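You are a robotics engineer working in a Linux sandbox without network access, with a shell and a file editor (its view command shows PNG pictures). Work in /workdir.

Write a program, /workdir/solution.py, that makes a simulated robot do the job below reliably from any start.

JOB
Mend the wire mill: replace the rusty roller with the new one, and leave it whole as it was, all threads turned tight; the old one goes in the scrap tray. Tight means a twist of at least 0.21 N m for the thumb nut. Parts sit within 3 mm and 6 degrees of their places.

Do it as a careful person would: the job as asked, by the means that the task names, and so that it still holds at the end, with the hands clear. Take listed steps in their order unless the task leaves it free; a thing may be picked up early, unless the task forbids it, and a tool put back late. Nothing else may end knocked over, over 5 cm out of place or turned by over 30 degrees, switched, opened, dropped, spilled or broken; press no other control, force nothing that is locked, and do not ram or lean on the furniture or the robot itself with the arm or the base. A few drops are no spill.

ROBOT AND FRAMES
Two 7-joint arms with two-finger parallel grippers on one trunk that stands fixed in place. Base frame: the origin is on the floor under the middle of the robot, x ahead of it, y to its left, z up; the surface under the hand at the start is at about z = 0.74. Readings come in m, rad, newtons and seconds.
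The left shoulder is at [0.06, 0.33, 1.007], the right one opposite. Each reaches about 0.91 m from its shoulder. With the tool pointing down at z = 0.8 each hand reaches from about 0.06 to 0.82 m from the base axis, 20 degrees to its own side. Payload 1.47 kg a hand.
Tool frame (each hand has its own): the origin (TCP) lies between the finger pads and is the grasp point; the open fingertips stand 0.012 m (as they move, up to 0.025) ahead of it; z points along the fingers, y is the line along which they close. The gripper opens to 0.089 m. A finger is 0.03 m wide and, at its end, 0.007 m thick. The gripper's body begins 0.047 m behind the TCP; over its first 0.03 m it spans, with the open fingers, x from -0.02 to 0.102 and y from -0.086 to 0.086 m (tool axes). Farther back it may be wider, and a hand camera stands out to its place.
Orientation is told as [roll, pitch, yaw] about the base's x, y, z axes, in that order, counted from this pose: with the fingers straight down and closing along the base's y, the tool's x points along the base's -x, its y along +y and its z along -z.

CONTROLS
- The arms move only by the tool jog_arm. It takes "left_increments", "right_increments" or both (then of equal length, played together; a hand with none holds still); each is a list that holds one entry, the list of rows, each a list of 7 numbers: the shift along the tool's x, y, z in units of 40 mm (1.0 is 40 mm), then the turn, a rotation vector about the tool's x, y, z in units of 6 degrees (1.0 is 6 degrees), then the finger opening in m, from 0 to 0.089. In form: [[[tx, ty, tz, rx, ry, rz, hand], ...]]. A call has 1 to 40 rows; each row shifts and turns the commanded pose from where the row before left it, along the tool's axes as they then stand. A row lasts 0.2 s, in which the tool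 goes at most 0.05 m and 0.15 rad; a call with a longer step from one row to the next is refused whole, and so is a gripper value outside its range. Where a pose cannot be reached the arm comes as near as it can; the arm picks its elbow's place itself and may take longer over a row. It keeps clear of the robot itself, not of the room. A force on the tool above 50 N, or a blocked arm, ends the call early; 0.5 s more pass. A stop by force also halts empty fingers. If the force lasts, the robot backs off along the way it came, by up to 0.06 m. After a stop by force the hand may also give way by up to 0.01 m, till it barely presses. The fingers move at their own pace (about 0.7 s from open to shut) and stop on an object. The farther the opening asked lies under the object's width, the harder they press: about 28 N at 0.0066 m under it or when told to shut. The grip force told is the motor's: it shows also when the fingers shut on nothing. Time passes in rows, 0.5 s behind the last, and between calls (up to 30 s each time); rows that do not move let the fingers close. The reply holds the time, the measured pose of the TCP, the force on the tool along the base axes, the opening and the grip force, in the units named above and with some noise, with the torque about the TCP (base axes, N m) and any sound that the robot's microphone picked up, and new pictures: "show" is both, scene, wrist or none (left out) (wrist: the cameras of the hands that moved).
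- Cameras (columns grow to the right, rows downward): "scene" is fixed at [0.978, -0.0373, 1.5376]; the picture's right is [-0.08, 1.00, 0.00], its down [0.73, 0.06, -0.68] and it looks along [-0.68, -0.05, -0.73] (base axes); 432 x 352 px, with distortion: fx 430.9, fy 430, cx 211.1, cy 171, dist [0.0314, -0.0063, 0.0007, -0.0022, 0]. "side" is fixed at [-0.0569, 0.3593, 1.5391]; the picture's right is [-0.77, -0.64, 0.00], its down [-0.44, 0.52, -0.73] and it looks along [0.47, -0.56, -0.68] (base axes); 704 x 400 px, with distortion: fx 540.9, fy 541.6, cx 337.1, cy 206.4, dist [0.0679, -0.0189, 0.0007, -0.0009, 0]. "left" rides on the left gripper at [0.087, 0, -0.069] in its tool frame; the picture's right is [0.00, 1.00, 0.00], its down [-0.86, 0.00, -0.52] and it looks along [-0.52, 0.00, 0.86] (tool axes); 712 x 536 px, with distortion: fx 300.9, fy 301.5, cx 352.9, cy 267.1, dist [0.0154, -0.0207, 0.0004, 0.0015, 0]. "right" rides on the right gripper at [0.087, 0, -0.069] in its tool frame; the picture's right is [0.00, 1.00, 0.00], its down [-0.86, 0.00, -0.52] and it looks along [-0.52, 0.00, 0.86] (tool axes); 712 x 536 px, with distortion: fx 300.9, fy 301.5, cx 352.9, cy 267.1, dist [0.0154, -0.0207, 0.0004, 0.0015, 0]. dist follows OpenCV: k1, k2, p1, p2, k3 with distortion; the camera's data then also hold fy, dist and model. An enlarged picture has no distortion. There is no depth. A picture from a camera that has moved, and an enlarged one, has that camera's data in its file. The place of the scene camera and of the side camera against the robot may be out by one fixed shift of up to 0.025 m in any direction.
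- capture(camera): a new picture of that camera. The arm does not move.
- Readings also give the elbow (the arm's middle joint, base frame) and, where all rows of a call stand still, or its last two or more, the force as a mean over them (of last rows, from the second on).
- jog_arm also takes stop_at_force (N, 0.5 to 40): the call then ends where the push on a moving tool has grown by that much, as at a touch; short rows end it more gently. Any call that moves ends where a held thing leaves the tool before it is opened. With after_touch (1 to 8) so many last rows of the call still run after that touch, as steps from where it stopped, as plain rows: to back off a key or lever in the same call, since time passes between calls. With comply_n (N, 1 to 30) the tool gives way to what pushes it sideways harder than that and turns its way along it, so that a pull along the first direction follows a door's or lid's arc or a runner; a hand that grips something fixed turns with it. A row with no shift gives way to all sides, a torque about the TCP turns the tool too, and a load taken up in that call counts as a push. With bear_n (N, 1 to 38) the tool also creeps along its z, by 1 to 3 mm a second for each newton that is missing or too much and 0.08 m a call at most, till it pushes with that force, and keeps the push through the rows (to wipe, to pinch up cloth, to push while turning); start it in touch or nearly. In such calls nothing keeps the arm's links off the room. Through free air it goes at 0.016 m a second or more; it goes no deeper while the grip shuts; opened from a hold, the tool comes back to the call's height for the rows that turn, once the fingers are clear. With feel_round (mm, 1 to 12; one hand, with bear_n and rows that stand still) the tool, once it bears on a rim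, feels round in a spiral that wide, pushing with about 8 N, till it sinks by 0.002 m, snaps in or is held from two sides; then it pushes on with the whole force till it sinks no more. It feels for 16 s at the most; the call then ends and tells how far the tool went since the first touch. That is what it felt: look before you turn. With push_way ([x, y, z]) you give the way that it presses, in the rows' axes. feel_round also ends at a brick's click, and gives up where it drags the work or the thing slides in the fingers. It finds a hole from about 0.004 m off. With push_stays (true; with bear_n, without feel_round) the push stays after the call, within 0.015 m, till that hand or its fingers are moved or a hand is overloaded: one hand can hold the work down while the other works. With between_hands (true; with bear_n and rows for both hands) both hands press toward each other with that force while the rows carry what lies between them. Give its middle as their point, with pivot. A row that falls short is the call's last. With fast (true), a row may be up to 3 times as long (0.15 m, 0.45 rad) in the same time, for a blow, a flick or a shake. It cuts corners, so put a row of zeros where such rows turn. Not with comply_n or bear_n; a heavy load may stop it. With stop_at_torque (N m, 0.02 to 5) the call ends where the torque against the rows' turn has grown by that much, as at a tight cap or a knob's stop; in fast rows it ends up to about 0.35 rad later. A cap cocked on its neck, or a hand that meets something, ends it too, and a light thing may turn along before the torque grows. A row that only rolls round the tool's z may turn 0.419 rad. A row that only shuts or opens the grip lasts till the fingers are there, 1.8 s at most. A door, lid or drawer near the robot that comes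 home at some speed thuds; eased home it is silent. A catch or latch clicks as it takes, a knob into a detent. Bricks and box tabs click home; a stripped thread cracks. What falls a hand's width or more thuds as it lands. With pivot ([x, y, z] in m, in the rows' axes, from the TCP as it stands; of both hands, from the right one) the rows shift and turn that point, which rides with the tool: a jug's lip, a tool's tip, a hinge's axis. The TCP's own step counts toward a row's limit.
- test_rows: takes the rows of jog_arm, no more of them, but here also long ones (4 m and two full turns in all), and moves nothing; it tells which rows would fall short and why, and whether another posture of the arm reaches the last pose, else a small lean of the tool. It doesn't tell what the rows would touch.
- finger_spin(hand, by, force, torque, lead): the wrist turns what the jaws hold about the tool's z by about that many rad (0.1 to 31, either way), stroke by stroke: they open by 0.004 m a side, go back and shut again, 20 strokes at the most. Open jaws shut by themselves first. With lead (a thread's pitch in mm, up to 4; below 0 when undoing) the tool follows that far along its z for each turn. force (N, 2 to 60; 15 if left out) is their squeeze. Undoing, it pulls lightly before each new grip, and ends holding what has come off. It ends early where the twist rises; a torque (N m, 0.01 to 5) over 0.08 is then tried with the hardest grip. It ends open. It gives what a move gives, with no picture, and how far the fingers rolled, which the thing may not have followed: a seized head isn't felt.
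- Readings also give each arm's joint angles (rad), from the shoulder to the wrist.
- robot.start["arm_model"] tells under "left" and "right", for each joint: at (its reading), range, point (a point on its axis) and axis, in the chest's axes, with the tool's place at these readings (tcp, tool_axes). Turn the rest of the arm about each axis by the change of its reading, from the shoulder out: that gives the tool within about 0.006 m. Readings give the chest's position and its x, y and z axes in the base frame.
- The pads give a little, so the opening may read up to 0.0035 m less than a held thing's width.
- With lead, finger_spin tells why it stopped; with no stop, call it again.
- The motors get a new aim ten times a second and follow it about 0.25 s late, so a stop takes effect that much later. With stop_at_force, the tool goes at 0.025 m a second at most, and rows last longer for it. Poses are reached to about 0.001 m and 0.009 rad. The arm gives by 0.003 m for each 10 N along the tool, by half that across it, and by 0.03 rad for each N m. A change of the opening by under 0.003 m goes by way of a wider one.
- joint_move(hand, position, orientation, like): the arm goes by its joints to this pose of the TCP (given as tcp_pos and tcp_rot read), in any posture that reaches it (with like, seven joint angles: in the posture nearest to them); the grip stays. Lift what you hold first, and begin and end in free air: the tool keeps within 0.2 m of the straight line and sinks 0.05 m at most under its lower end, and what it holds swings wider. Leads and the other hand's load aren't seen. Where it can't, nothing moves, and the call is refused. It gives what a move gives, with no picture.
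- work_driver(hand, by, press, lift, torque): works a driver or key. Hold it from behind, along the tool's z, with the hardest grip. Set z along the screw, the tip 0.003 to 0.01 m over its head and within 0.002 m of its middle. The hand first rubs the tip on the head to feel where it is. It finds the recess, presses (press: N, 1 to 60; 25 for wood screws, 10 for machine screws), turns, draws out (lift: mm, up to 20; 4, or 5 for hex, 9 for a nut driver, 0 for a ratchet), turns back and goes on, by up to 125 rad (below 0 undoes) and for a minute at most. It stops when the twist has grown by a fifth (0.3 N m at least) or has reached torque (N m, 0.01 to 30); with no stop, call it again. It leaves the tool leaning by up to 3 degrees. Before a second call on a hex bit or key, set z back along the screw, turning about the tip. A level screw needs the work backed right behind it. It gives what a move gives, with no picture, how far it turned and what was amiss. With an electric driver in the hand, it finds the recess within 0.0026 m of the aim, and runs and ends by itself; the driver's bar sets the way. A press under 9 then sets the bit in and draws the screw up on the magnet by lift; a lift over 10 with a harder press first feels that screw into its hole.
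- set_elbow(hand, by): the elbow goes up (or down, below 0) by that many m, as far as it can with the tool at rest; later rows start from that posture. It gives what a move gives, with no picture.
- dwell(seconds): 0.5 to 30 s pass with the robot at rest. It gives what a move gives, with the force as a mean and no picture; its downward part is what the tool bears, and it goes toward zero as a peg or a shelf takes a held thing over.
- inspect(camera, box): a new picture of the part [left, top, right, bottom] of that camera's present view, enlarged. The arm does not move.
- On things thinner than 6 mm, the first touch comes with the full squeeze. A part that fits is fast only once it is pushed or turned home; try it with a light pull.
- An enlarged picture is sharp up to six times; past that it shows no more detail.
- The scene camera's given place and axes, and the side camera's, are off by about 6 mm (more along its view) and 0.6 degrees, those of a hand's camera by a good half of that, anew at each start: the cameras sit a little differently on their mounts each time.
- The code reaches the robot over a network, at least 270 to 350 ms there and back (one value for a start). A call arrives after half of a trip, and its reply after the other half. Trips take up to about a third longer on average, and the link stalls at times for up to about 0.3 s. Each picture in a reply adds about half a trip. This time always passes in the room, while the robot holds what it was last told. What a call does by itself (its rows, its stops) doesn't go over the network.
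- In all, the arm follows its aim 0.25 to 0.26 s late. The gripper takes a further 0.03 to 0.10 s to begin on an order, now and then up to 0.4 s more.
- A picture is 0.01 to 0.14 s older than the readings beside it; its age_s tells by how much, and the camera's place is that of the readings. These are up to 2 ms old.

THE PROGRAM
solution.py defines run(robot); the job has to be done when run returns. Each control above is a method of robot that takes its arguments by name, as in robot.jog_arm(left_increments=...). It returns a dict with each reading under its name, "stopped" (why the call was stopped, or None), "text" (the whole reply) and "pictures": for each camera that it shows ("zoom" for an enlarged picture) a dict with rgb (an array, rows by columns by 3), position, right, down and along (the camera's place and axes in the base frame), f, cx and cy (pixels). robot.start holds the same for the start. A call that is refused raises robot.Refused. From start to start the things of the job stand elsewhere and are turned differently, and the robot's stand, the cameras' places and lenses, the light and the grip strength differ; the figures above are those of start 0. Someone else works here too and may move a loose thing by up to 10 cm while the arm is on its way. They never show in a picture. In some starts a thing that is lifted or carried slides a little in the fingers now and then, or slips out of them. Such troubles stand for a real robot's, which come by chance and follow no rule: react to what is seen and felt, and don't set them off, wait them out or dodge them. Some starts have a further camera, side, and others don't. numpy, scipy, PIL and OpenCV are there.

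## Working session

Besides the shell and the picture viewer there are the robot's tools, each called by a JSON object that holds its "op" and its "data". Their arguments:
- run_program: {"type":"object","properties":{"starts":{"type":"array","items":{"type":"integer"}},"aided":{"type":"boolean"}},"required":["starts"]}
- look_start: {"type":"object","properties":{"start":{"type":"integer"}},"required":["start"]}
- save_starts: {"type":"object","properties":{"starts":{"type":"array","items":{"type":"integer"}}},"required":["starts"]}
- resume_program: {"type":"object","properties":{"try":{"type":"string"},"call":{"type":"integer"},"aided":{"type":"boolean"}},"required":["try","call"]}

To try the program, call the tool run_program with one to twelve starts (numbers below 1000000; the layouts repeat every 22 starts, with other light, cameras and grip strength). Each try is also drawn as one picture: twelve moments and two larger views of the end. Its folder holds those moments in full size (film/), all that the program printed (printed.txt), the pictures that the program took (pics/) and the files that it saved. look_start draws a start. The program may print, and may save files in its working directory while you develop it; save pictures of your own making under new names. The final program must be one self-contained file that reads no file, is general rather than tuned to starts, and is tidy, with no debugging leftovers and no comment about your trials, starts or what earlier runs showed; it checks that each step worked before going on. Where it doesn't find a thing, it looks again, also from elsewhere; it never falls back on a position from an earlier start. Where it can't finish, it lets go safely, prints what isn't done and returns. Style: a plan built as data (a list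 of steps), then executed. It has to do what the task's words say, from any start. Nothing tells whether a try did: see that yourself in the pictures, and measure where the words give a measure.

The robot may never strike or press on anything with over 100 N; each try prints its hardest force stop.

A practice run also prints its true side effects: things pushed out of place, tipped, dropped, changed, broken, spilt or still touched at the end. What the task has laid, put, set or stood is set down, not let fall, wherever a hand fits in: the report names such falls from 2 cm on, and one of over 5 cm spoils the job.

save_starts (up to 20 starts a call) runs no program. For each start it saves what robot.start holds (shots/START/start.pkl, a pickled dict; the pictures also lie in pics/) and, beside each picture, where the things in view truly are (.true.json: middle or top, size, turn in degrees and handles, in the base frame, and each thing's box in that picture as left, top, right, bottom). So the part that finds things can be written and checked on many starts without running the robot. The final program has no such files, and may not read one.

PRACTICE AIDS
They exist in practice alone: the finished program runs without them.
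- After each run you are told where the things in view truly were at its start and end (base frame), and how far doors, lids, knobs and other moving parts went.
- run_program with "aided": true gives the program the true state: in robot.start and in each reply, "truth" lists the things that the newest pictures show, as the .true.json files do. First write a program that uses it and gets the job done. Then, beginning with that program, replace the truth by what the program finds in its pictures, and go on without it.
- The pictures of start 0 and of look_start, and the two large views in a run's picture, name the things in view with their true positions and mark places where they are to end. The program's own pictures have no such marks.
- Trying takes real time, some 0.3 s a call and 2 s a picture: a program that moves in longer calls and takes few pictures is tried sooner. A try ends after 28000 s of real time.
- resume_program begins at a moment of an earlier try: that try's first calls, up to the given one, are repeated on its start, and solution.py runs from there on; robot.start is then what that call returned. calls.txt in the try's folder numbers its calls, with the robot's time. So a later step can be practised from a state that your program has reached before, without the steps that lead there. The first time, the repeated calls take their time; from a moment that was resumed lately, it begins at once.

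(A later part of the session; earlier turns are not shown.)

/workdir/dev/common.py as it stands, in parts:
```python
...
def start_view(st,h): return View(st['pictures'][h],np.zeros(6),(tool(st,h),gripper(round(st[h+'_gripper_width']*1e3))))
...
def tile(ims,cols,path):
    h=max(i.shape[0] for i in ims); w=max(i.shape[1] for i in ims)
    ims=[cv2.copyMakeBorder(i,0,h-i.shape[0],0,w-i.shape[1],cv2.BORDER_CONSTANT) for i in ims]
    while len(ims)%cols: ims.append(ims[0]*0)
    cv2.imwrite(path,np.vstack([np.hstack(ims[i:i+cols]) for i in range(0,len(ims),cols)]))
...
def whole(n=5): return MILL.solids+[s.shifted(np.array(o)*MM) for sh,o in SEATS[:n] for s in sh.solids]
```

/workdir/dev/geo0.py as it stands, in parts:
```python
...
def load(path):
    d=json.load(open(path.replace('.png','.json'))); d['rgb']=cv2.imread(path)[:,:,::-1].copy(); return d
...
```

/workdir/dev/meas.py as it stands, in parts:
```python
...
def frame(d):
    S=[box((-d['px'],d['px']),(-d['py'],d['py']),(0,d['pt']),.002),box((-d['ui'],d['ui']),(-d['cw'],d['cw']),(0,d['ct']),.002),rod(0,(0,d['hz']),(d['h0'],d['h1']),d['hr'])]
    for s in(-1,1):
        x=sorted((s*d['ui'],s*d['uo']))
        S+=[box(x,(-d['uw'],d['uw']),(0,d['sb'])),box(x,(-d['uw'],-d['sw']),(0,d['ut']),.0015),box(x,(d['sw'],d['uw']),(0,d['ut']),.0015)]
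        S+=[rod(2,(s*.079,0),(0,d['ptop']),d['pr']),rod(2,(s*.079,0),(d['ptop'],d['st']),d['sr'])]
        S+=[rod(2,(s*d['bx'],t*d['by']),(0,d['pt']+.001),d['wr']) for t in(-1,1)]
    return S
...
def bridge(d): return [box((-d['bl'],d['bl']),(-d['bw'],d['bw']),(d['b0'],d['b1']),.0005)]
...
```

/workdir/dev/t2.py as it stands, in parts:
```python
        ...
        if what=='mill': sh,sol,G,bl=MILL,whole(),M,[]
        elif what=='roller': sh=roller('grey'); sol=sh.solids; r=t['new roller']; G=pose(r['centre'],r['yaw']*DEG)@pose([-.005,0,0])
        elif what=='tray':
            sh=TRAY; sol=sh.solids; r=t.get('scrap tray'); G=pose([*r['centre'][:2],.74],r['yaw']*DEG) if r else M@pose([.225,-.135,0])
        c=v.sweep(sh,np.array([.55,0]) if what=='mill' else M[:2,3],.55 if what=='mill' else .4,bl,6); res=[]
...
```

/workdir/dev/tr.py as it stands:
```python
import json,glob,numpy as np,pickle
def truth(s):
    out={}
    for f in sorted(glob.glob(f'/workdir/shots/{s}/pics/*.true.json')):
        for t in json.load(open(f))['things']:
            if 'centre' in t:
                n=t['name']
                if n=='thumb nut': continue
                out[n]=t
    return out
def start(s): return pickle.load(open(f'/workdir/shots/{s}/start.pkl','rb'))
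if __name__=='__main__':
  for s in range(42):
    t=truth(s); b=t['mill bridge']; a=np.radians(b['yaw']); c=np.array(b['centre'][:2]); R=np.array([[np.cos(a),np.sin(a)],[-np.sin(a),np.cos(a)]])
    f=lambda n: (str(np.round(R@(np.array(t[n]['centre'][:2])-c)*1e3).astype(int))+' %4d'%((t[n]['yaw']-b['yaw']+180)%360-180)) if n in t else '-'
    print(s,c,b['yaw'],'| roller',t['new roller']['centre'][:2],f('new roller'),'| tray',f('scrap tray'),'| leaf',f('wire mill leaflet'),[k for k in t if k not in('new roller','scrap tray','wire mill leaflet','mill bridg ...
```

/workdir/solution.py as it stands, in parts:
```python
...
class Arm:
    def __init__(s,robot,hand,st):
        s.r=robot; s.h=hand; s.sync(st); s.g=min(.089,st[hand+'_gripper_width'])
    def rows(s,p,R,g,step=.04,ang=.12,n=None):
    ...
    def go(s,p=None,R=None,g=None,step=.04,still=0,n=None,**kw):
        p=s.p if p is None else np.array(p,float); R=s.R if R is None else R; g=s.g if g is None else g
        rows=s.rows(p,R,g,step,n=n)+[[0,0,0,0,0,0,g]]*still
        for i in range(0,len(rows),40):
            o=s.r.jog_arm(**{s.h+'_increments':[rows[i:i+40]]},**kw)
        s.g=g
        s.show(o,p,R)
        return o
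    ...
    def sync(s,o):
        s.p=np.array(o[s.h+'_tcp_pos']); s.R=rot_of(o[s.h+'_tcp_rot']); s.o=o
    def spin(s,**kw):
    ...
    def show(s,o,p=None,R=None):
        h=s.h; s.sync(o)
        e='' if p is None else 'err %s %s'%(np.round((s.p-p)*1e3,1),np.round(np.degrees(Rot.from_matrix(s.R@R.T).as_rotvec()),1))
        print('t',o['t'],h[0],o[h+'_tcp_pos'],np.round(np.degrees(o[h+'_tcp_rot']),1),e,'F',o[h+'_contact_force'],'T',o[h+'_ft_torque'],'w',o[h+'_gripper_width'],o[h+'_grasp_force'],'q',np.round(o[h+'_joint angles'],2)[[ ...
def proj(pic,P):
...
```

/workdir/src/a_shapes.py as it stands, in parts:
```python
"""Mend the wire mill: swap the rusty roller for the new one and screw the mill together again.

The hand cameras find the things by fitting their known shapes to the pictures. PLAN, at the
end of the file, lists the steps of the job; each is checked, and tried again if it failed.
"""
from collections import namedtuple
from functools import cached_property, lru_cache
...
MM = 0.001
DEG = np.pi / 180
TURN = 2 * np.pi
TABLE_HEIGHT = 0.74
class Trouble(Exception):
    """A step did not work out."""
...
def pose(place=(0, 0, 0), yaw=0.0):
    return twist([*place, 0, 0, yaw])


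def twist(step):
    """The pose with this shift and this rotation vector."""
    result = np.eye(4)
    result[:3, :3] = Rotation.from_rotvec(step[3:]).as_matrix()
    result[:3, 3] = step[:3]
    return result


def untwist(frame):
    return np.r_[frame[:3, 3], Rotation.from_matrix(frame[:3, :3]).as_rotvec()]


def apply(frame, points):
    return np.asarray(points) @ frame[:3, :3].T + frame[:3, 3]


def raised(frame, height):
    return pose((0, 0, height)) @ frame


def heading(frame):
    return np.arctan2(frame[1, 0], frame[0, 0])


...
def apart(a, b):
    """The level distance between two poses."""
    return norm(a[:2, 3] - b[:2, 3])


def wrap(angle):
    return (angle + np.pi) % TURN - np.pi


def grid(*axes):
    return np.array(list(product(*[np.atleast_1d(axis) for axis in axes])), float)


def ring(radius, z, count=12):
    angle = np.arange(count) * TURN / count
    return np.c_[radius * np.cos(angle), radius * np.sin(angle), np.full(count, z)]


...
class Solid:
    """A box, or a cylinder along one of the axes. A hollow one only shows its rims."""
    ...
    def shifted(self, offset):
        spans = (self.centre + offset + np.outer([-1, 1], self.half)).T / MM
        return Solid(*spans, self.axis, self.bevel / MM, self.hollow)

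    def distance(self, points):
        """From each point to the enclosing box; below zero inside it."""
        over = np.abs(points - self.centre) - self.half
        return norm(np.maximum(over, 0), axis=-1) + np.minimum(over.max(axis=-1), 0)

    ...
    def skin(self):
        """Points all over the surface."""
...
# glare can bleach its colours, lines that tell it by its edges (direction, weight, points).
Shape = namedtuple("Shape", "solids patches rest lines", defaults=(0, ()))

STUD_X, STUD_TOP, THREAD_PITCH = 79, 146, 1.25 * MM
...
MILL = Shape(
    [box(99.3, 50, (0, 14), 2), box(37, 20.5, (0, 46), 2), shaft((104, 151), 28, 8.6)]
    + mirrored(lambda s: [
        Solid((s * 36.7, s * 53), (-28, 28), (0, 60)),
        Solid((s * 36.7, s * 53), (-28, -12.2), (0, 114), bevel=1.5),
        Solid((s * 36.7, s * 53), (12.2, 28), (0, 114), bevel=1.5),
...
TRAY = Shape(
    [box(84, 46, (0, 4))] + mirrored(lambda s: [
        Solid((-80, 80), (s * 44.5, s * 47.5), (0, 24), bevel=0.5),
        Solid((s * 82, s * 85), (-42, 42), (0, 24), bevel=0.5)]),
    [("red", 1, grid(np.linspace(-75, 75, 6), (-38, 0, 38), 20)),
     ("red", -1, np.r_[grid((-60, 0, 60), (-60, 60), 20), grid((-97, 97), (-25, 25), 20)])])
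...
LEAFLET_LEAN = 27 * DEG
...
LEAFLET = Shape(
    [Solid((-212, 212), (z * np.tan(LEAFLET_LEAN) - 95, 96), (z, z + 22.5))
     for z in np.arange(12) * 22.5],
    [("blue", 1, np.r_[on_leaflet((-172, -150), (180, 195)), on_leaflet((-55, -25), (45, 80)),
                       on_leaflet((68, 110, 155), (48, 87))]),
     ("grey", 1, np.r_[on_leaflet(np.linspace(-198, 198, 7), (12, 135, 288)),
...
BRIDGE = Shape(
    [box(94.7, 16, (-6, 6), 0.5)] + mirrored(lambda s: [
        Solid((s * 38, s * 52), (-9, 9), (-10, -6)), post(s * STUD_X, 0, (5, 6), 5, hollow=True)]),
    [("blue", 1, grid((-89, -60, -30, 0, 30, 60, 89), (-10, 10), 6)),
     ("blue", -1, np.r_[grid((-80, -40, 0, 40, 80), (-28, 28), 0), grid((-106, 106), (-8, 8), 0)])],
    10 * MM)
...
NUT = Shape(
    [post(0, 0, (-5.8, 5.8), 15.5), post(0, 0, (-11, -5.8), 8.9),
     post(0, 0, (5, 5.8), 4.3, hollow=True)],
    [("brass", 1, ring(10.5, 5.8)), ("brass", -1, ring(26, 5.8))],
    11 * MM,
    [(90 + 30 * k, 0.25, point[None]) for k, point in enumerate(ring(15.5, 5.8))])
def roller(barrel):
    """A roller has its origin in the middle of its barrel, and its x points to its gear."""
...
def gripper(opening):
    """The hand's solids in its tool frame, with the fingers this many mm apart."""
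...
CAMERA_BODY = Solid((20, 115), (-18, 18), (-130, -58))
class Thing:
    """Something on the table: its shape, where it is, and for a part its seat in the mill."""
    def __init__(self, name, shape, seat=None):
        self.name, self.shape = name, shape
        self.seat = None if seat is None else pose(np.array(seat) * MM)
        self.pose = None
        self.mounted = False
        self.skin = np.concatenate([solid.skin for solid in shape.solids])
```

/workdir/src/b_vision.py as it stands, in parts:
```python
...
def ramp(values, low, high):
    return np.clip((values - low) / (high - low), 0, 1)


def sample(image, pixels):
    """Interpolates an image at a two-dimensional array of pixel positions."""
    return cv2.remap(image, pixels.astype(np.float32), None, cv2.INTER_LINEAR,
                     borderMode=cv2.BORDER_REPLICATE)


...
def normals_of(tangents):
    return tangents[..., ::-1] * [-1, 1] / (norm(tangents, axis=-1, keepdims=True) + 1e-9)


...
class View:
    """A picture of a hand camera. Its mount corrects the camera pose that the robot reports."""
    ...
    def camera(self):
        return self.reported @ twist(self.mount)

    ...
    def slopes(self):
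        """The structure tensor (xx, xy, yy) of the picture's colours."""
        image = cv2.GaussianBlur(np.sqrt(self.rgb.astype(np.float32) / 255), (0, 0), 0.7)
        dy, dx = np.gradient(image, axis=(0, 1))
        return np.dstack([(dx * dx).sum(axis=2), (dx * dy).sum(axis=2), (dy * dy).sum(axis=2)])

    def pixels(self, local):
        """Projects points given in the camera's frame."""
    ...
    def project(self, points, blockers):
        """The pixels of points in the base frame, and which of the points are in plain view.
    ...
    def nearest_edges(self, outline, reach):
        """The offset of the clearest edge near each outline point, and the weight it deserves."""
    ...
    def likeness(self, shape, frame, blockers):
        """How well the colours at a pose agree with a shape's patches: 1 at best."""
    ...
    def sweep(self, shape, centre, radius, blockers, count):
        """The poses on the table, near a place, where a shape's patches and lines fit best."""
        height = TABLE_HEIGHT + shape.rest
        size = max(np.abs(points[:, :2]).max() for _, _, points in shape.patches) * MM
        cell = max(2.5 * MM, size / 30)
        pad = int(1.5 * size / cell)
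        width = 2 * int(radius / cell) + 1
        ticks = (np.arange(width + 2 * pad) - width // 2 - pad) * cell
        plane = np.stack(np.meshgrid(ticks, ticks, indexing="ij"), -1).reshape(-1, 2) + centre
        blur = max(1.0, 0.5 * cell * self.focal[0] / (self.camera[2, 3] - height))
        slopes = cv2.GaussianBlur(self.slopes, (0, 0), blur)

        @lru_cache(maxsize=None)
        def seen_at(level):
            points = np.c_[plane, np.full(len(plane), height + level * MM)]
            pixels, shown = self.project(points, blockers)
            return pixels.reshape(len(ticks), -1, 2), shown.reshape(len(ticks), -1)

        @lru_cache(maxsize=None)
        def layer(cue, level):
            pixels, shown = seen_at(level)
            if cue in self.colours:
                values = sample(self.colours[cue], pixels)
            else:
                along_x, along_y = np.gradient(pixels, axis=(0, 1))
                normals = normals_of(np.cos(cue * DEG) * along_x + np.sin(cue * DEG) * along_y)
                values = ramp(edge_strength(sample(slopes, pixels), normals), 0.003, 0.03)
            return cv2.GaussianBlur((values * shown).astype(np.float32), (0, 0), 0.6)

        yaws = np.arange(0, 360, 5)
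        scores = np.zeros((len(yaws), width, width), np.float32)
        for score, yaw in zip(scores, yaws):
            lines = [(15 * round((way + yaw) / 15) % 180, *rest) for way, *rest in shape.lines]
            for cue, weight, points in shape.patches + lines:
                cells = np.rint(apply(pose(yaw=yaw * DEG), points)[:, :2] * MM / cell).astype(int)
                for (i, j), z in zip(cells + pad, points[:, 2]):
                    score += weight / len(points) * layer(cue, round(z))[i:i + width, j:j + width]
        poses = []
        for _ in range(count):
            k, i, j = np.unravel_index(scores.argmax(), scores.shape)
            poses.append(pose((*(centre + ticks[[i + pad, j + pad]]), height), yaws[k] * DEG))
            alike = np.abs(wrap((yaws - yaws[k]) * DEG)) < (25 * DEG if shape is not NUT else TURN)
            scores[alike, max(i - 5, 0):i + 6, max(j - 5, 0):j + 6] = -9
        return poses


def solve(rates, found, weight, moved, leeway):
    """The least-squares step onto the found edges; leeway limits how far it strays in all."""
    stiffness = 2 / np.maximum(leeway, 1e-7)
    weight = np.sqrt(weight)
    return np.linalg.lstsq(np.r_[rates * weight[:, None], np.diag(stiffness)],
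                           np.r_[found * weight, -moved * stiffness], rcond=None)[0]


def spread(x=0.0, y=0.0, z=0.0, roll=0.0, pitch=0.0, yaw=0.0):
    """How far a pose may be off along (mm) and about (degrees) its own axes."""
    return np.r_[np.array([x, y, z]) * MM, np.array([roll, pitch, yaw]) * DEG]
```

```bash
cd /workdir/src; python3 - <<'E'
s=open('b_vision.py').read()
old=s[s.index('        ticks = (np.arange(width + 2'):s.index('        blur = max(1.0')]
s=s.replace(old,'''        knots = (width + 2 * pad) // 4 + 1
        corner = centre - (width // 2 + pad) * cell
        plane = corner + (grid(range(knots), range(knots)) * 4 + 1.5) * cell
''')
s=s.replace('''            return pixels.reshape(len(ticks), -1, 2), shown.reshape(len(ticks), -1)
''','''            coarse = np.c_[pixels, shown].reshape(knots, knots, 3).astype(np.float32)
            fine = cv2.resize(coarse, None, fx=4, fy=4)
            return fine[..., :2], fine[..., 2], np.gradient(fine[..., :2], axis=(0, 1))
''').replace("            pixels, shown = seen_at(level)\n","            pixels, shown, (along_x, along_y) = seen_at(level)\n")
s=s.replace('''                along_x, along_y = np.gradient(pixels, axis=(0, 1))
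                normals = normals_of(np.cos(cue * DEG) * along_x + np.sin(cue * DEG) * along_y)
''','''                normals = normals_of(math.cos(cue * DEG) * along_x + math.sin(cue * DEG) * along_y)
''').replace('''            poses.append(pose((*(centre + ticks[[i + pad, j + pad]]), height), yaws[k] * DEG))
''','''            place = corner + np.array([i + pad, j + pad]) * cell
            poses.append(pose((*place, height), yaws[k] * DEG))
''').replace('''    return tangents[..., ::-1] * [-1, 1] / (norm(tangents, axis=-1, keepdims=True) + 1e-9)
''','''    x, y = np.moveaxis(tangents, -1, 0)
    length = np.hypot(x, y) + 1e-9
    return np.stack([-y / length, x / length], axis=-1)
''').replace("cell = max(2.5 * MM, size / 30)","cell = max(2.5 * MM, size / 30, radius / 130)")
s=s.replace('''                    score += weight / len(points) * layer(cue, round(z))[i:i + width, j:j + width]
''','''                    values = layer(cue, round(z))[i:i + width, j:j + width]
                    cv2.scaleAdd(values, weight / len(points), score, score)
''')
open('b_vision.py','w').write(s)
s=open('a_shapes.py').read().replace('from collections import','import math\nfrom collections import'); open('a_shapes.py','w').write(s)
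E
cd ../dev; export OMP_NUM_THREADS=1 OPENBLAS_NUM_THREADS=1; (python3 t2.py roller "range(0,21)" > ../v/o1.txt & python3 t2.py tray "range(0,22)" > ../v/o2.txt; wait); cat ../v/o1.txt ../v/o2.txt;  python3 -m cProfile -s tottime t2.py roller "[0]" | head -16
cat > t4.py <<'E'
from common import *
for s in range(22):
    st=start(s); t=truth(s); b=t['mill bridge']; M=pose([*b['centre'][:2],.74],b['yaw']*DEG); line=f'{s:2d} '
    for h in('left','right'):
        v=start_view(st,h); bl=[(M,whole())]
        c=v.sweep(LEAFLET,M[:2,3],.45,bl,3); r=sorted([(v.likeness(LEAFLET,T,bl),k) for k,T in enumerate(c)],reverse=True)
        for l,k in r[:2]: e=untwist(inv(M)@c[k]); line+=' | %.2f #%d %4.0f %4.0f %4.0f'%(l,k,e[0]*1e3,e[1]*1e3,e[5]/DEG)
    print(line)
E
python3 t4.py
```

```text
 0  | OK  0.83(e0.63 c0.79) #0 d  7 a  -0 / 0.61(e0.44 c0.67) #1 d  7 a 175 | OK  0.75(e0.55 c0.79) #0 d  2 a   0 / 0.64(e0.44 c0.77) #1 d  2 a 179 2.5
 1  | OK  0.77(e0.58 c0.75) #0 d  5 a   1 / 0.55(e0.37 c0.71) #1 d  5 a 176 | OK  0.86(e0.66 c0.82) #0 d  3 a   0 / 0.71(e0.53 c0.70) #1 d  4 a-180 2.7
 2  | BAD 0.62(e0.45 c0.68) #0 d  4 a  -5 / 0.70(e0.54 c0.66) #1 d  3 a 179 | OK  0.88(e0.69 c0.76) #0 d  6 a  -0 / 0.74(e0.56 c0.74) #1 d  7 a 180 2.7
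 3  | BAD                                   / 0.55(e0.39 c0.62) #3 d289 a -10 | OK  0.70(e0.55 c0.63) #0 d  4 a   1 / 0.69(e0.54 c0.61) #1 d  4 a-180 3.8
 4  | OK  0.89(e0.66 c0.90) #0 d  4 a   0 / 0.75(e0.58 c0.65) #1 d  4 a-180 | OK  0.83(e0.63 c0.81) #0 d  7 a   1 / 0.64(e0.46 c0.73) #1 d  9 a-179 3.5
 5  | OK  0.77(e0.58 c0.75) #0 d  4 a  -3 / 0.68(e0.51 c0.69) #1 d  5 a-178 | OK  0.89(e0.71 c0.70) #0 d  1 a  -0 / 0.78(e0.61 c0.69) #1 d  1 a 180 3.5
 6  | OK  0.91(e0.68 c0.92) #0 d  2 a  -1 / 0.76(e0.60 c0.65) #1 d  2 a 179 | OK  0.80(e0.60 c0.82) #0 d  0 a  -1 / 0.60(e0.42 c0.73) #1 d  1 a 179 3.5
 7  | OK  0.76(e0.56 c0.79) #0 d  1 a   1 / 0.50(e0.39 c0.43) #3 d517 a -59 | OK  0.78(e0.58 c0.82) #0 d  7 a   1 / 0.56(e0.42 c0.54) #5 d338 a -16 2.5
 8  | OK  0.70(e0.53 c0.68) #4 d  2 a  -8 / 0.47(e0.35 c0.48) #0 d293 a  -3 | BAD                                   / 0.51(e0.44 c0.26) #1 d279 a  19 2.4
 9  | OK  0.79(e0.62 c0.70) #0 d  1 a  -0 / 0.71(e0.54 c0.66) #1 d  1 a-179 | BAD                                   / 0.45(e0.29 c0.65) #5 d378 a -97 2.1
10  | OK  0.82(e0.65 c0.68) #0 d  2 a  -1 / 0.68(e0.53 c0.62) #1 d  2 a 180 | BAD                                   / 0.45(e0.35 c0.39) #4 d331 a  33 2.5
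11  | OK  0.67(e0.54 c0.52) #0 d  3 a  -0 / 0.53(e0.43 c0.42) #1 d  3 a 180 | OK  0.80(e0.61 c0.76) #0 d  3 a   0 / 0.56(e0.45 c0.45) #2 d 17 a   1 1.8
12  | OK  0.84(e0.63 c0.84) #0 d  3 a   0 / 0.57(e0.39 c0.69) #1 d  9 a-175 | OK  0.76(e0.56 c0.77) #1 d  4 a   0 / 0.58(e0.38 c0.83) #0 d  1 a 179 2.2
13  | OK  0.78(e0.61 c0.67) #0 d  9 a  -0 / 0.44(e0.28 c0.63) #2 d395 a   8 | OK  0.92(e0.69 c0.92) #0 d  6 a  -0 / 0.73(e0.56 c0.67) #1 d  6 a-180 2.3
14  | OK  0.73(e0.53 c0.80) #0 d  2 a  -2 / 0.50(e0.39 c0.42) #1 d  7 a-176 | OK  0.83(e0.62 c0.84) #0 d  7 a  -1 / 0.67(e0.49 c0.69) #1 d  7 a 179 2.2
15  | OK  0.76(e0.56 c0.78) #0 d  6 a  -0 / 0.64(e0.45 c0.75) #1 d  6 a-178 | OK  0.77(e0.58 c0.74) #0 d  2 a   0 / 0.67(e0.50 c0.65) #1 d  2 a 179 2.9
16  | OK  0.66(e0.48 c0.72) #0 d 11 a  -4 / 0.60(e0.45 c0.63) #1 d  6 a 179 | BAD                                   / 0.58(e0.39 c0.76) #0 d 10 a -14 2.9
17  | OK  0.72(e0.51 c0.82) #0 d  4 a   1 / 0.67(e0.48 c0.76) #1 d  4 a-179 | OK  0.79(e0.59 c0.79) #0 d  5 a   1 / 0.64(e0.46 c0.71) #1 d  5 a 180 2.5
18  | OK  0.69(e0.50 c0.79) #1 d  3 a  -1 / 0.64(e0.44 c0.81) #0 d  4 a 180 | OK  0.75(e0.62 c0.53) #0 d  3 a  -0 / 0.67(e0.55 c0.51) #1 d  3 a-180 2.5
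19  | OK  0.75(e0.55 c0.78) #0 d  2 a  -0 / 0.66(e0.47 c0.77) #1 d  3 a 180 | BAD                                   / 0.49(e0.33 c0.65) #0 d532 a  44 2.3
20  | OK  0.84(e0.62 c0.87) #0 d  5 a  -0 / 0.65(e0.49 c0.66) #1 d  5 a 180 | OK  0.80(e0.59 c0.82) #0 d  6 a  -0 / 0.64(e0.47 c0.69) #1 d  6 a-180 2.1
 0  | OK  0.78(e0.53 c1.00) #1 d  3 a   0 /                                   | OK  0.76(e0.51 c1.00) #0 d  3 a   0 / 0.64(e0.45 c0.78) #4 d 15 a   0 1.3
 1  | BAD                                   / 0.63(e0.42 c0.83) #2 d 28 a   1 | OK  0.86(e0.61 c1.00) #1 d  1 a  -1 / 0.49(e0.33 c0.63) #2 d 30 a  -1 1.3
 2  | BAD                                   / 0.55(e0.30 c1.00) #0 d 25 a  -1 | OK  0.83(e0.58 c1.00) #1 d  6 a  -0 /                                   1.6
 3  | OK  0.76(e0.51 c1.00) #0 d 12 a  -0 / 0.52(e0.36 c0.63) #5 d 30 a  -1 | OK  0.74(e0.49 c1.00) #0 d  4 a   1 /                                   1.1
 4  | OK  0.78(e0.54 c0.97) #1 d  6 a  -0 / 0.55(e0.38 c0.67) #4 d 31 a   2 | OK  0.79(e0.54 c1.00) #1 d  8 a   0 /                                   1.6
 5  | OK  0.71(e0.56 c0.60) #0 d 11 a   4 / 0.55(e0.38 c0.71) #3 d 18 a -10 | OK  0.86(e0.61 c1.00) #0 d  2 a   0 / 0.54(e0.39 c0.63) #3 d 25 a   0 1.4
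 6  | OK  0.79(e0.66 c0.54) #2 d  4 a  -1 / 0.76(e0.57 c0.74) #0 d 22 a  -1 | OK  0.84(e0.59 c0.99) #1 d  4 a  -1 / 0.55(e0.39 c0.63) #5 d 23 a  -0 2.3
 7  | OK  0.79(e0.54 c1.00) #0 d  3 a  -0 / 0.56(e0.40 c0.63) #5 d 19 a  -1 | OK  0.85(e0.60 c1.00) #0 d  6 a  -1 / 0.40(e0.24 c0.63) #4 d 33 a   1 2.0
 8  | OK  0.79(e0.54 c1.00) #0 d  5 a  -0 / 0.53(e0.37 c0.63) #2 d 28 a   0 | OK  0.76(e0.51 c1.00) #1 d  7 a   0 /                                   2.0
 9  | OK  0.77(e0.52 c1.00) #1 d  4 a  -0 / 0.59(e0.39 c0.80) #4 d 17 a  -0 | OK  0.84(e0.59 c1.00) #1 d  7 a   0 /                                   2.1
10  | OK  0.77(e0.52 c1.00) #0 d  3 a  -0 / 0.51(e0.36 c0.63) #4 d 32 a   2 | OK  0.71(e0.46 c1.00) #0 d  4 a  -1 /                                   1.4
11  | BAD                                   / 0.64(e0.48 c0.67) #0 d 21 a  -0 | OK  0.83(e0.59 c0.95) #0 d  2 a  -1 / 0.55(e0.39 c0.63) #4 d 22 a  -0 1.7
12  | OK  0.75(e0.50 c1.00) #4 d  7 a  -1 / 0.51(e0.31 c0.82) #3 d 22 a  -2 | OK  0.74(e0.49 c1.00) #1 d  5 a  -1 /                                   1.5
13  | OK  0.82(e0.58 c0.97) #0 d  7 a  -0 / 0.53(e0.38 c0.61) #5 d 30 a   0 | OK  0.81(e0.56 c1.00) #1 d  5 a   0 /                                   1.4
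14  | BAD                                   / 0.46(e0.32 c0.56) #2 d 48 a  -0 | OK  0.86(e0.62 c0.96) #1 d  4 a  -1 / 0.58(e0.41 c0.69) #2 d 16 a   2 1.5
15  | BAD 0.49(e0.33 c0.67) #1 d 14 a   1 / 0.51(e0.37 c0.56) #3 d 30 a  -0 | OK  0.87(e0.62 c1.00) #0 d  3 a   0 / 0.57(e0.41 c0.63) #5 d 22 a  -0 1.4
16  | OK  0.80(e0.55 c1.00) #1 d  2 a   0 /                                   | OK  0.80(e0.55 c1.00) #0 d  1 a  -0 /                                   1.6
17  | OK  0.78(e0.63 c0.63) #1 d  8 a  -1 / 0.76(e0.56 c0.79) #3 d 32 a  -1 | OK  0.87(e0.64 c0.93) #1 d  5 a  -1 / 0.74(e0.54 c0.80) #2 d 18 a  -1 1.1
18  | BAD 0.73(e0.58 c0.61) #2 d 12 a   1 / 0.74(e0.56 c0.73) #1 d 30 a   1 | OK  0.86(e0.61 c1.00) #0 d  5 a  -1 / 0.53(e0.37 c0.63) #4 d 24 a  -0 1.7
19  | OK  0.68(e0.45 c0.95) #1 d  2 a  -1 / 0.46(e0.28 c0.70) #5 d 17 a   1 | OK  0.69(e0.46 c0.93) #0 d  8 a   0 / 0.37(e0.24 c0.55) #3 d 21 a  -0 1.3
20  | BAD                                   / 0.35(e0.23 c0.48) #3 d 69 a -87 | OK  0.80(e0.55 c1.00) #1 d  6 a  -0 / 0.43(e0.27 c0.63) #2 d 26 a   1 1.2
21  | BAD                                   / 0.73(e0.51 c0.87) #0 d 16 a  -2 | OK  0.84(e0.59 c1.00) #1 d  3 a   0 / 0.55(e0.39 c0.63) #3 d 23 a   0 1.6
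 0  | OK  0.83(e0.63 c0.79) #0 d  7 a  -0 / 0.61(e0.44 c0.67) #1 d  7 a 175 | OK  0.75(e0.55 c0.79) #0 d  2 a   0 / 0.64(e0.44 c0.77) #1 d  2 a 179 2.3
         869200 function calls (854502 primitive calls) in 6.431 seconds

   Ordered by: internal time

   ncalls  tottime  percall  cumtime  percall filename:lineno(function)
     6432    0.617    0.000    0.823    0.000 src:109(hides)
    12240    0.603    0.000    0.603    0.000 {scaleAdd}
      212    0.280    0.001    0.280    0.001 {remap}
    22304    0.251    0.000    0.251    0.000 {method 'reduce' of 'numpy.ufunc' objects}
      144    0.242    0.002    0.259    0.002 src:308(edge_strength)
        2    0.236    0.118    2.718    1.359 src:471(sweep)
      144    0.197    0.001    0.239    0.002 src:316(normals_of)
     3703    0.172    0.000    0.172    0.000 {method 'astype' of 'numpy.ndarray' objects}
    64/62    0.170    0.003    0.187    0.003 {built-in method _imp.create_dynamic}
     2984    0.143    0.000    0.193    0.000 _index_tricks_impl.py:344(__getitem__)
 0  | 0.80 #0   47  233   20 | 0.51 #1  -93  180   20 | 0.76 #0   47  227   20 | 0.44 #1   27   53 -170
 1  | 0.86 #0   -9  311   10 | 0.52 #1  -24  269   25 | 0.81 #0    0  321   -0 | 0.47 #1 -113  245  105
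 2  | 0.77 #0  107  193   -5 | 0.49 #2  -40   33   50 | 0.59 #0  113  207  -15 | 0.47 #2  133   80  160
 3  | 0.75 #0   93  253   -5 | 0.58 #1   20  220   75 | 0.76 #0   87  247   -0 | 0.54 #1  133  233   80
 4  | 0.76 #0    7  267   -5 | 0.47 #2  -80   60  110 | 0.77 #0    0  260   -5 | 0.45 #2  113  220   90
 5  | 0.90 #0  108  269  -10 | 0.52 #2  146  288  -20 | 0.85 #1   94  255    5 | 0.83 #0  118  288  -10
 6  | 0.80 #0   80  174   -5 | 0.68 #2  123  189  -15 | 0.78 #1   66  170   -5 | 0.58 #0 -137  -52  115
 7  | 0.62 #0   -9  189    5 | 0.47 #1 -127   71   65 | 0.74 #1    9  189    5 | 0.46 #0 -127    5   85
 8  | 0.84 #0   33  307  -10 | 0.52 #2 -113  240  105 | 0.77 #0   47  307  -15 | 0.46 #2  147  247   85
 9  | 0.76 #0  -27  333  -15 | 0.51 #1 -180  273  110 | 0.51 #1  140  -53  -80 | 0.48 #0   93  273   90
10  | 0.77 #0  100  313   10 | 0.48 #1 -127   53   70 | 0.88 #0   93  313   10 | 0.53 #1  140  320   75
11  | 0.67 #0  113  245   15 | 0.61 #1   38  226  105 | 0.53 #2   -5  -14   90 | 0.39 #0 -108  -42  110
12  | 0.79 #0  -93  267  -20 | 0.66 #1  -73  240   60 | 0.63 #0 -100  260  -15 | 0.52 #1 -200  173  145
13  | 0.78 #0   27  327   -5 | 0.52 #2 -113  367  -15 | 0.83 #1   20  320  -15 | 0.51 #0  133 -100  -95
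14  | 0.72 #0   28  189   -5 | 0.49 #2   -5  165    5 | 0.63 #2   14  203   -5 | 0.43 #1  -52   61  -65
15  | 0.91 #0  -19  255   -0 | 0.55 #1    0  236   85 | 0.70 #0  -19  264   -5 | 0.48 #2 -151   57   85
16  | 0.86 #0  -53  273  -15 | 0.68 #1  -47  233  -30 | 0.50 #0   47  200  100 | 0.48 #2   13   47   95
17  | 0.56 #0    5  269    5 | 0.43 #1  -66  273  110 | 0.83 #0    9  283   10 | 0.57 #2   -9  245   25
18  | 0.50 #0  -38  236    5 | 0.40 #2 -108  250  110 | 0.57 #1 -113  151  110 | 0.44 #0 -146  -24  115
19  | 0.84 #0  -20  220  -15 | 0.59 #2 -133  393  -95 | 0.67 #0  -13  200  -25 | 0.58 #1  120  113  -85
20  | 0.89 #0  -20  187    5 | 0.68 #1  -87   33   55 | 0.85 #0   -7  187    5 | 0.65 #1   27   27   65
21  | 0.55 #0   80  250   20 | 0.49 #2  -75  189   25 | 0.49 #2   -5    5   65 | 0.39 #1   94 -113 -100
```

```bash
cd /workdir/src
cat > c_arm.py <<'E'


# ------------------------------------------------------------------ arms

DOWN = np.diag([-1.0, 1.0, -1.0, 1.0])
ARM_LENGTH = 0.6488                     # from the shoulder to the wrist
HAND_LENGTH, WRIST_OFFSET = 0.247, 0.076
ROLL_RANGE = 2.6                        # of the last joint, either way
WIDE, OPEN, AJAR, SHUT = 0.085, 0.048, 0.041, 0.02


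def between(start, end, step):
    """Poses from one to another, at most a step and a row's turn apart."""
    change = untwist(inv(start) @ end)
    count = math.ceil(max(norm(change[:3]) / step, norm(change[3:]) / 0.14, 1))
    return [start @ twist(change * k / count) for k in range(1, count + 1)]


class Arm:
    """One arm with its camera. Its wind is the hand's yaw, counted from the way the arm points."""

    def __init__(self, robot, side):
        self.robot, self.side = robot, side
        start, model = robot.start, robot.start["arm_model"][side]
        self.shoulder = start["chest position"] + np.array(model["point"][0]) @ start["chest axes"]
        self.roll_sign = np.sign(np.dot(model["axis"][6], model["tool_axes"][2]))
        self.read(start)
        self.opening = min(self.width, 0.089)
        self.mount = np.zeros(6)
        self.load = self.hold = None    # the thing in the hand, and its pose in the tool frame
        self.first_view = View(start["pictures"][side], self.mount, self.body())
        self.camera_to_tool = inv(self.first_view.reported) @ self.tool

    def read(self, reply):
        self.tool = np.eye(4)
        self.tool[:3, :3] = Rotation.from_euler("xyz", reply[self.side + "_tcp_rot"]).as_matrix()
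        self.tool[:3, 3] = reply[self.side + "_tcp_pos"]
        self.tool = self.tool @ DOWN
        self.width = reply[self.side + "_gripper_width"]
        self.last_joint = reply[self.side + "_joint angles"][6] * self.roll_sign

    def body(self):
        return self.tool, gripper(round(self.width / MM))

    def look(self):
        picture = self.robot.capture(camera=self.side)["pictures"][self.side]
        view = View(picture, self.mount, None)
        self.tool = view.reported @ self.camera_to_tool
        view.hand = self.body()
        return view

    def holds_something(self):
        return self.opening <= SHUT < self.width - 3 * MM

    # -- reach

    def polar(self, tool):
        """Radius, bearing, height, wind and the three numbers of the tilt of a tool pose."""
        x, y = tool[:2, 3] - self.shoulder[:2]
        bearing, yaw = np.arctan2(y, x), heading(tool @ DOWN)
        tilt = untwist(pose(yaw=-yaw) @ tool @ DOWN)[3:]
        return np.r_[np.hypot(x, y), bearing, tool[2, 3], (yaw - bearing) % TURN, tilt]

    def unpolar(self, radius, bearing, height, wind, *tilt):
        place = self.shoulder[:2] + radius * np.array([np.cos(bearing), np.sin(bearing)])
        return pose((*place, height), bearing + wind) @ twist([0, 0, 0, *tilt or (0, 0, 0)]) @ DOWN

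    def ceiling(self, radius):
        """The highest that the upright hand gets at this distance from the shoulder."""
        rise = np.sqrt(max((ARM_LENGTH - 0.5 * MM) ** 2 - (radius - WRIST_OFFSET) ** 2, 0))
        return self.shoulder[2] + rise - HAND_LENGTH

    def strain(self, tool):
        """How awkward a pose is for this arm; over 1 it is out of reach."""
        radius, bearing, height, wind = self.polar(tool)[:4]
        if radius > ARM_LENGTH + WRIST_OFFSET or height > self.ceiling(radius) - 12 * MM:
            return np.inf
        inward = -bearing * np.sign(self.shoulder[1])
        return max(abs(wind - np.pi) / (135 * DEG), 0.22 / radius, inward / (80 * DEG))

    def above(self, tool, height):
        """A pose raised by a height, or by as much as the arm can."""
        room = self.ceiling(self.polar(tool)[0]) - tool[2, 3]
        return raised(tool, np.clip(room, 0, height))

    def lookout(self, place, height, wind):
        """The upright pose at this height that is nearest to a place."""
        radius, bearing = self.polar(pose((*place, 0)))[:2]
        rise = height + HAND_LENGTH - self.shoulder[2]
        farthest = np.sqrt(ARM_LENGTH ** 2 - rise ** 2) + WRIST_OFFSET - 0.02
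        return self.unpolar(np.clip(radius, 0.28, farthest), bearing, height, wind)

    def rest(self):
        return self.unpolar(0.3, 25 * DEG * np.sign(self.shoulder[1]), 1.1, np.pi)

    def path(self, goal, cruise):
        """Poses that lead to a goal, no lower on the way than a cruising height."""
        start, end = self.polar(self.tool), self.polar(goal)
        start[3] += TURN * round((np.pi - self.last_joint - start[3]) / TURN)
        change = end - start
        length = np.hypot(change[0], change[1] * max(start[0], end[0]))
        count = math.ceil(max(length / 0.035, abs(change[1] + change[3]) / 0.13, 1))
        corners = [self.tool]
        for point in np.linspace(start, end, count + 1):
            point[2] = max(point[2], min(cruise, self.ceiling(point[0])))
            if np.abs(self.unpolar(*point) - corners[-1]).max() > 1e-6:
                corners.append(self.unpolar(*point))
        return [p for a, b in zip(corners, corners[1:] + [goal]) for p in between(a, b, 0.04)]

    # -- moves

    def jog(self, steps, opening=None, **stop):
        """Sets the fingers, then makes the steps. Tells whether the stop asked for ended them."""
        if opening is not None and opening != self.opening:
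            self.opening, steps = opening, [np.zeros(6), *steps]
        if not len(steps):
            return False
        units = np.repeat([0.04, 6 * DEG], 3)
        rows = [[*map(float, step / units), float(self.opening)] for step in steps]
        reply = self.robot.jog_arm(**{self.side + "_increments": [rows]}, **stop)
        self.read(reply)
        note_reply(self, reply, rows, stop)  #DEV
        if self.load and not self.holds_something():
            raise Trouble(f"the {self.load.name} slipped out of the {self.side} hand")
        if reply["stopped"] and not (stop and "asked" in reply["stopped"]):
            raise Trouble(f"the {self.side} arm was stopped: {reply['stopped']}")
        return bool(reply["stopped"])

    def grip(self, opening):
        self.jog([], opening)

    def follow(self, poses, step=0.045, **stop):
        """Goes through the poses. Tells whether the stop asked for ended the move."""
        while poses:
            poses = between(self.tool, poses[0], step) + poses[1:]
            chain, poses = [self.tool] + poses[:40], poses[40:]
            if self.jog([untwist(inv(a) @ b) for a, b in zip(chain, chain[1:])], **stop):
                return True
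            if self.miss(chain[-1]) > 15 * MM:
                raise Trouble(f"the {self.side} arm fell short of its aim")
        return False

    def miss(self, goal):
        """How far the hand is from a pose, with a degree counting as about a millimetre."""
        error = untwist(inv(goal) @ self.tool)
        return max(norm(error[:3]), 0.06 * norm(error[3:]))

    def settle(self, goal, within=0.4 * MM):
        """Goes to a pose in free air, and corrects what the joints' play leaves over."""
        for _ in range(4):
            if self.miss(goal) > within:
                self.follow([goal], 0.02)
        note("settle", untwist(inv(goal) @ self.tool) / np.repeat([MM, DEG], 3))  #DEV

    def feel(self, goal, force, step=5 * MM):
        """Moves slowly to a pose. Tells whether it met something that pushed back so hard."""
        return self.follow([goal], step, stop_at_force=force)

    def roll_room(self, way):
        """How far the hand can still roll clockwise (way 1) or anticlockwise (-1)."""
        return ROLL_RANGE - way * self.last_joint

    def roll(self, angle, opening, advance=0.0, rate=0.41, **stop):
        """Rolls the hand clockwise. Returns the angle made and whether the stop ended it."""
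        before, count = self.last_joint, math.ceil(abs(angle) / rate + 1e-9)
        stopped = self.jog([np.array([0, 0, advance, 0, 0, angle]) / count] * count, opening, **stop)
        return self.last_joint - before, stopped
E
cat > d_bench.py <<'E'


# ------------------------------------------------------------------ what is where

SURVEY_HEIGHT = 1.05                    # the fingers clear the leaflet up here
SURE, FOUND = 0.75, 0.62                # scores of a sighting
CLEARANCE = 0.025


class Bench:
    """The things on the table, how to find them, and how to move the hands among them."""

    def __init__(self, robot):
        self.arms = [Arm(robot, "left"), Arm(robot, "right")]
        self.fitter = self.busy = None  # the arm that works on the mill; the arm now in use
        self.views = [arm.first_view for arm in self.arms]
        self.things = {thing.name: thing for thing in (
            Thing("mill", MILL), Thing("scrap tray", TRAY), Thing("leaflet", LEAFLET),
            Thing("new roller", roller("grey"), (0, 0, 75.2)),
            Thing("rusty roller", roller("rust"), (0, 0, 75.2)),
            Thing("grooved roller", roller("dark"), (0, 0, 105.6)),
            Thing("bridge", BRIDGE, (0, 0, 130.5)),
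            Thing("crank-side nut", NUT, (STUD_X, 0, 147.5)),
            Thing("other nut", NUT, (-STUD_X, 0, 147.5)))}
        self.mill, self.tray, self.leaflet, new_roller, *self.parts = self.things.values()
        for part in self.parts:
            part.mounted = True
        self.parts.append(new_roller)

    def mounted(self):
        return [part for part in self.parts if part.mounted]

    def seat(self, part):
        return self.mill.pose @ part.seat

    def solids(self, thing):
        """The solids to fit: the mill's include the parts that are in it."""
        parts = self.mounted() if thing is self.mill else []
        return thing.shape.solids + [solid.shifted(part.seat[:3, 3])
                                     for part in parts for solid in part.shape.solids]

    def standing(self, but=None):
        """The things whose place is known, other than those in a hand."""
        left_out = [but, *(arm.load for arm in self.arms), *(self.mounted() * (but is self.mill))]
        return [t for t in self.things.values() if t.pose is not None and t not in left_out]

    def blockers(self, thing):
        """What may hide a thing from a camera."""
        held = [(arm.tool @ arm.hold, arm.load.shape.solids)
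                for arm in self.arms if arm.load not in (None, thing)]
        return held + [(other.pose, other.shape.solids) for other in self.standing(thing)]

    # -- seeing

    def look(self, arm):
        view = arm.look()
        note_view(self, arm, view)  #DEV
        return view

    def sight(self, thing, view, guess, leeway):
        """Fits a thing near a guessed pose, and scores it by its edges and colours."""
        blockers = self.blockers(thing)
        edges, found = view.fit(self.solids(thing), guess, leeway, blockers)
        if found is None:
            return UNSEEN
        colours = view.likeness(thing.shape, found, blockers)
        note("  sight", thing.name, "edges %.2f colours %.2f" % (edges, colours), untwist(inv(guess) @ found) / np.repeat([MM, DEG], 3))  #DEV
        return Sighting((edges + 0.25 * colours) * ramp(colours, 0.1, 0.35), found)

    def polish(self, thing, view, guess):
        """The best of several fits about a pose on the table, for either way round."""
        turns = [0] if thing.shape is NUT else [0, 4, -4, 180, 184, 176]
        return best([self.sight(thing, view, guess @ pose(yaw=turn * DEG), spread(5, 5, 1, yaw=3))
                     for turn in turns])

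    def search(self, thing, views, centre, radius):
        """The best sighting of a thing on the table within a radius, in the first view to be sure."""
        found = UNSEEN
        for view in views:
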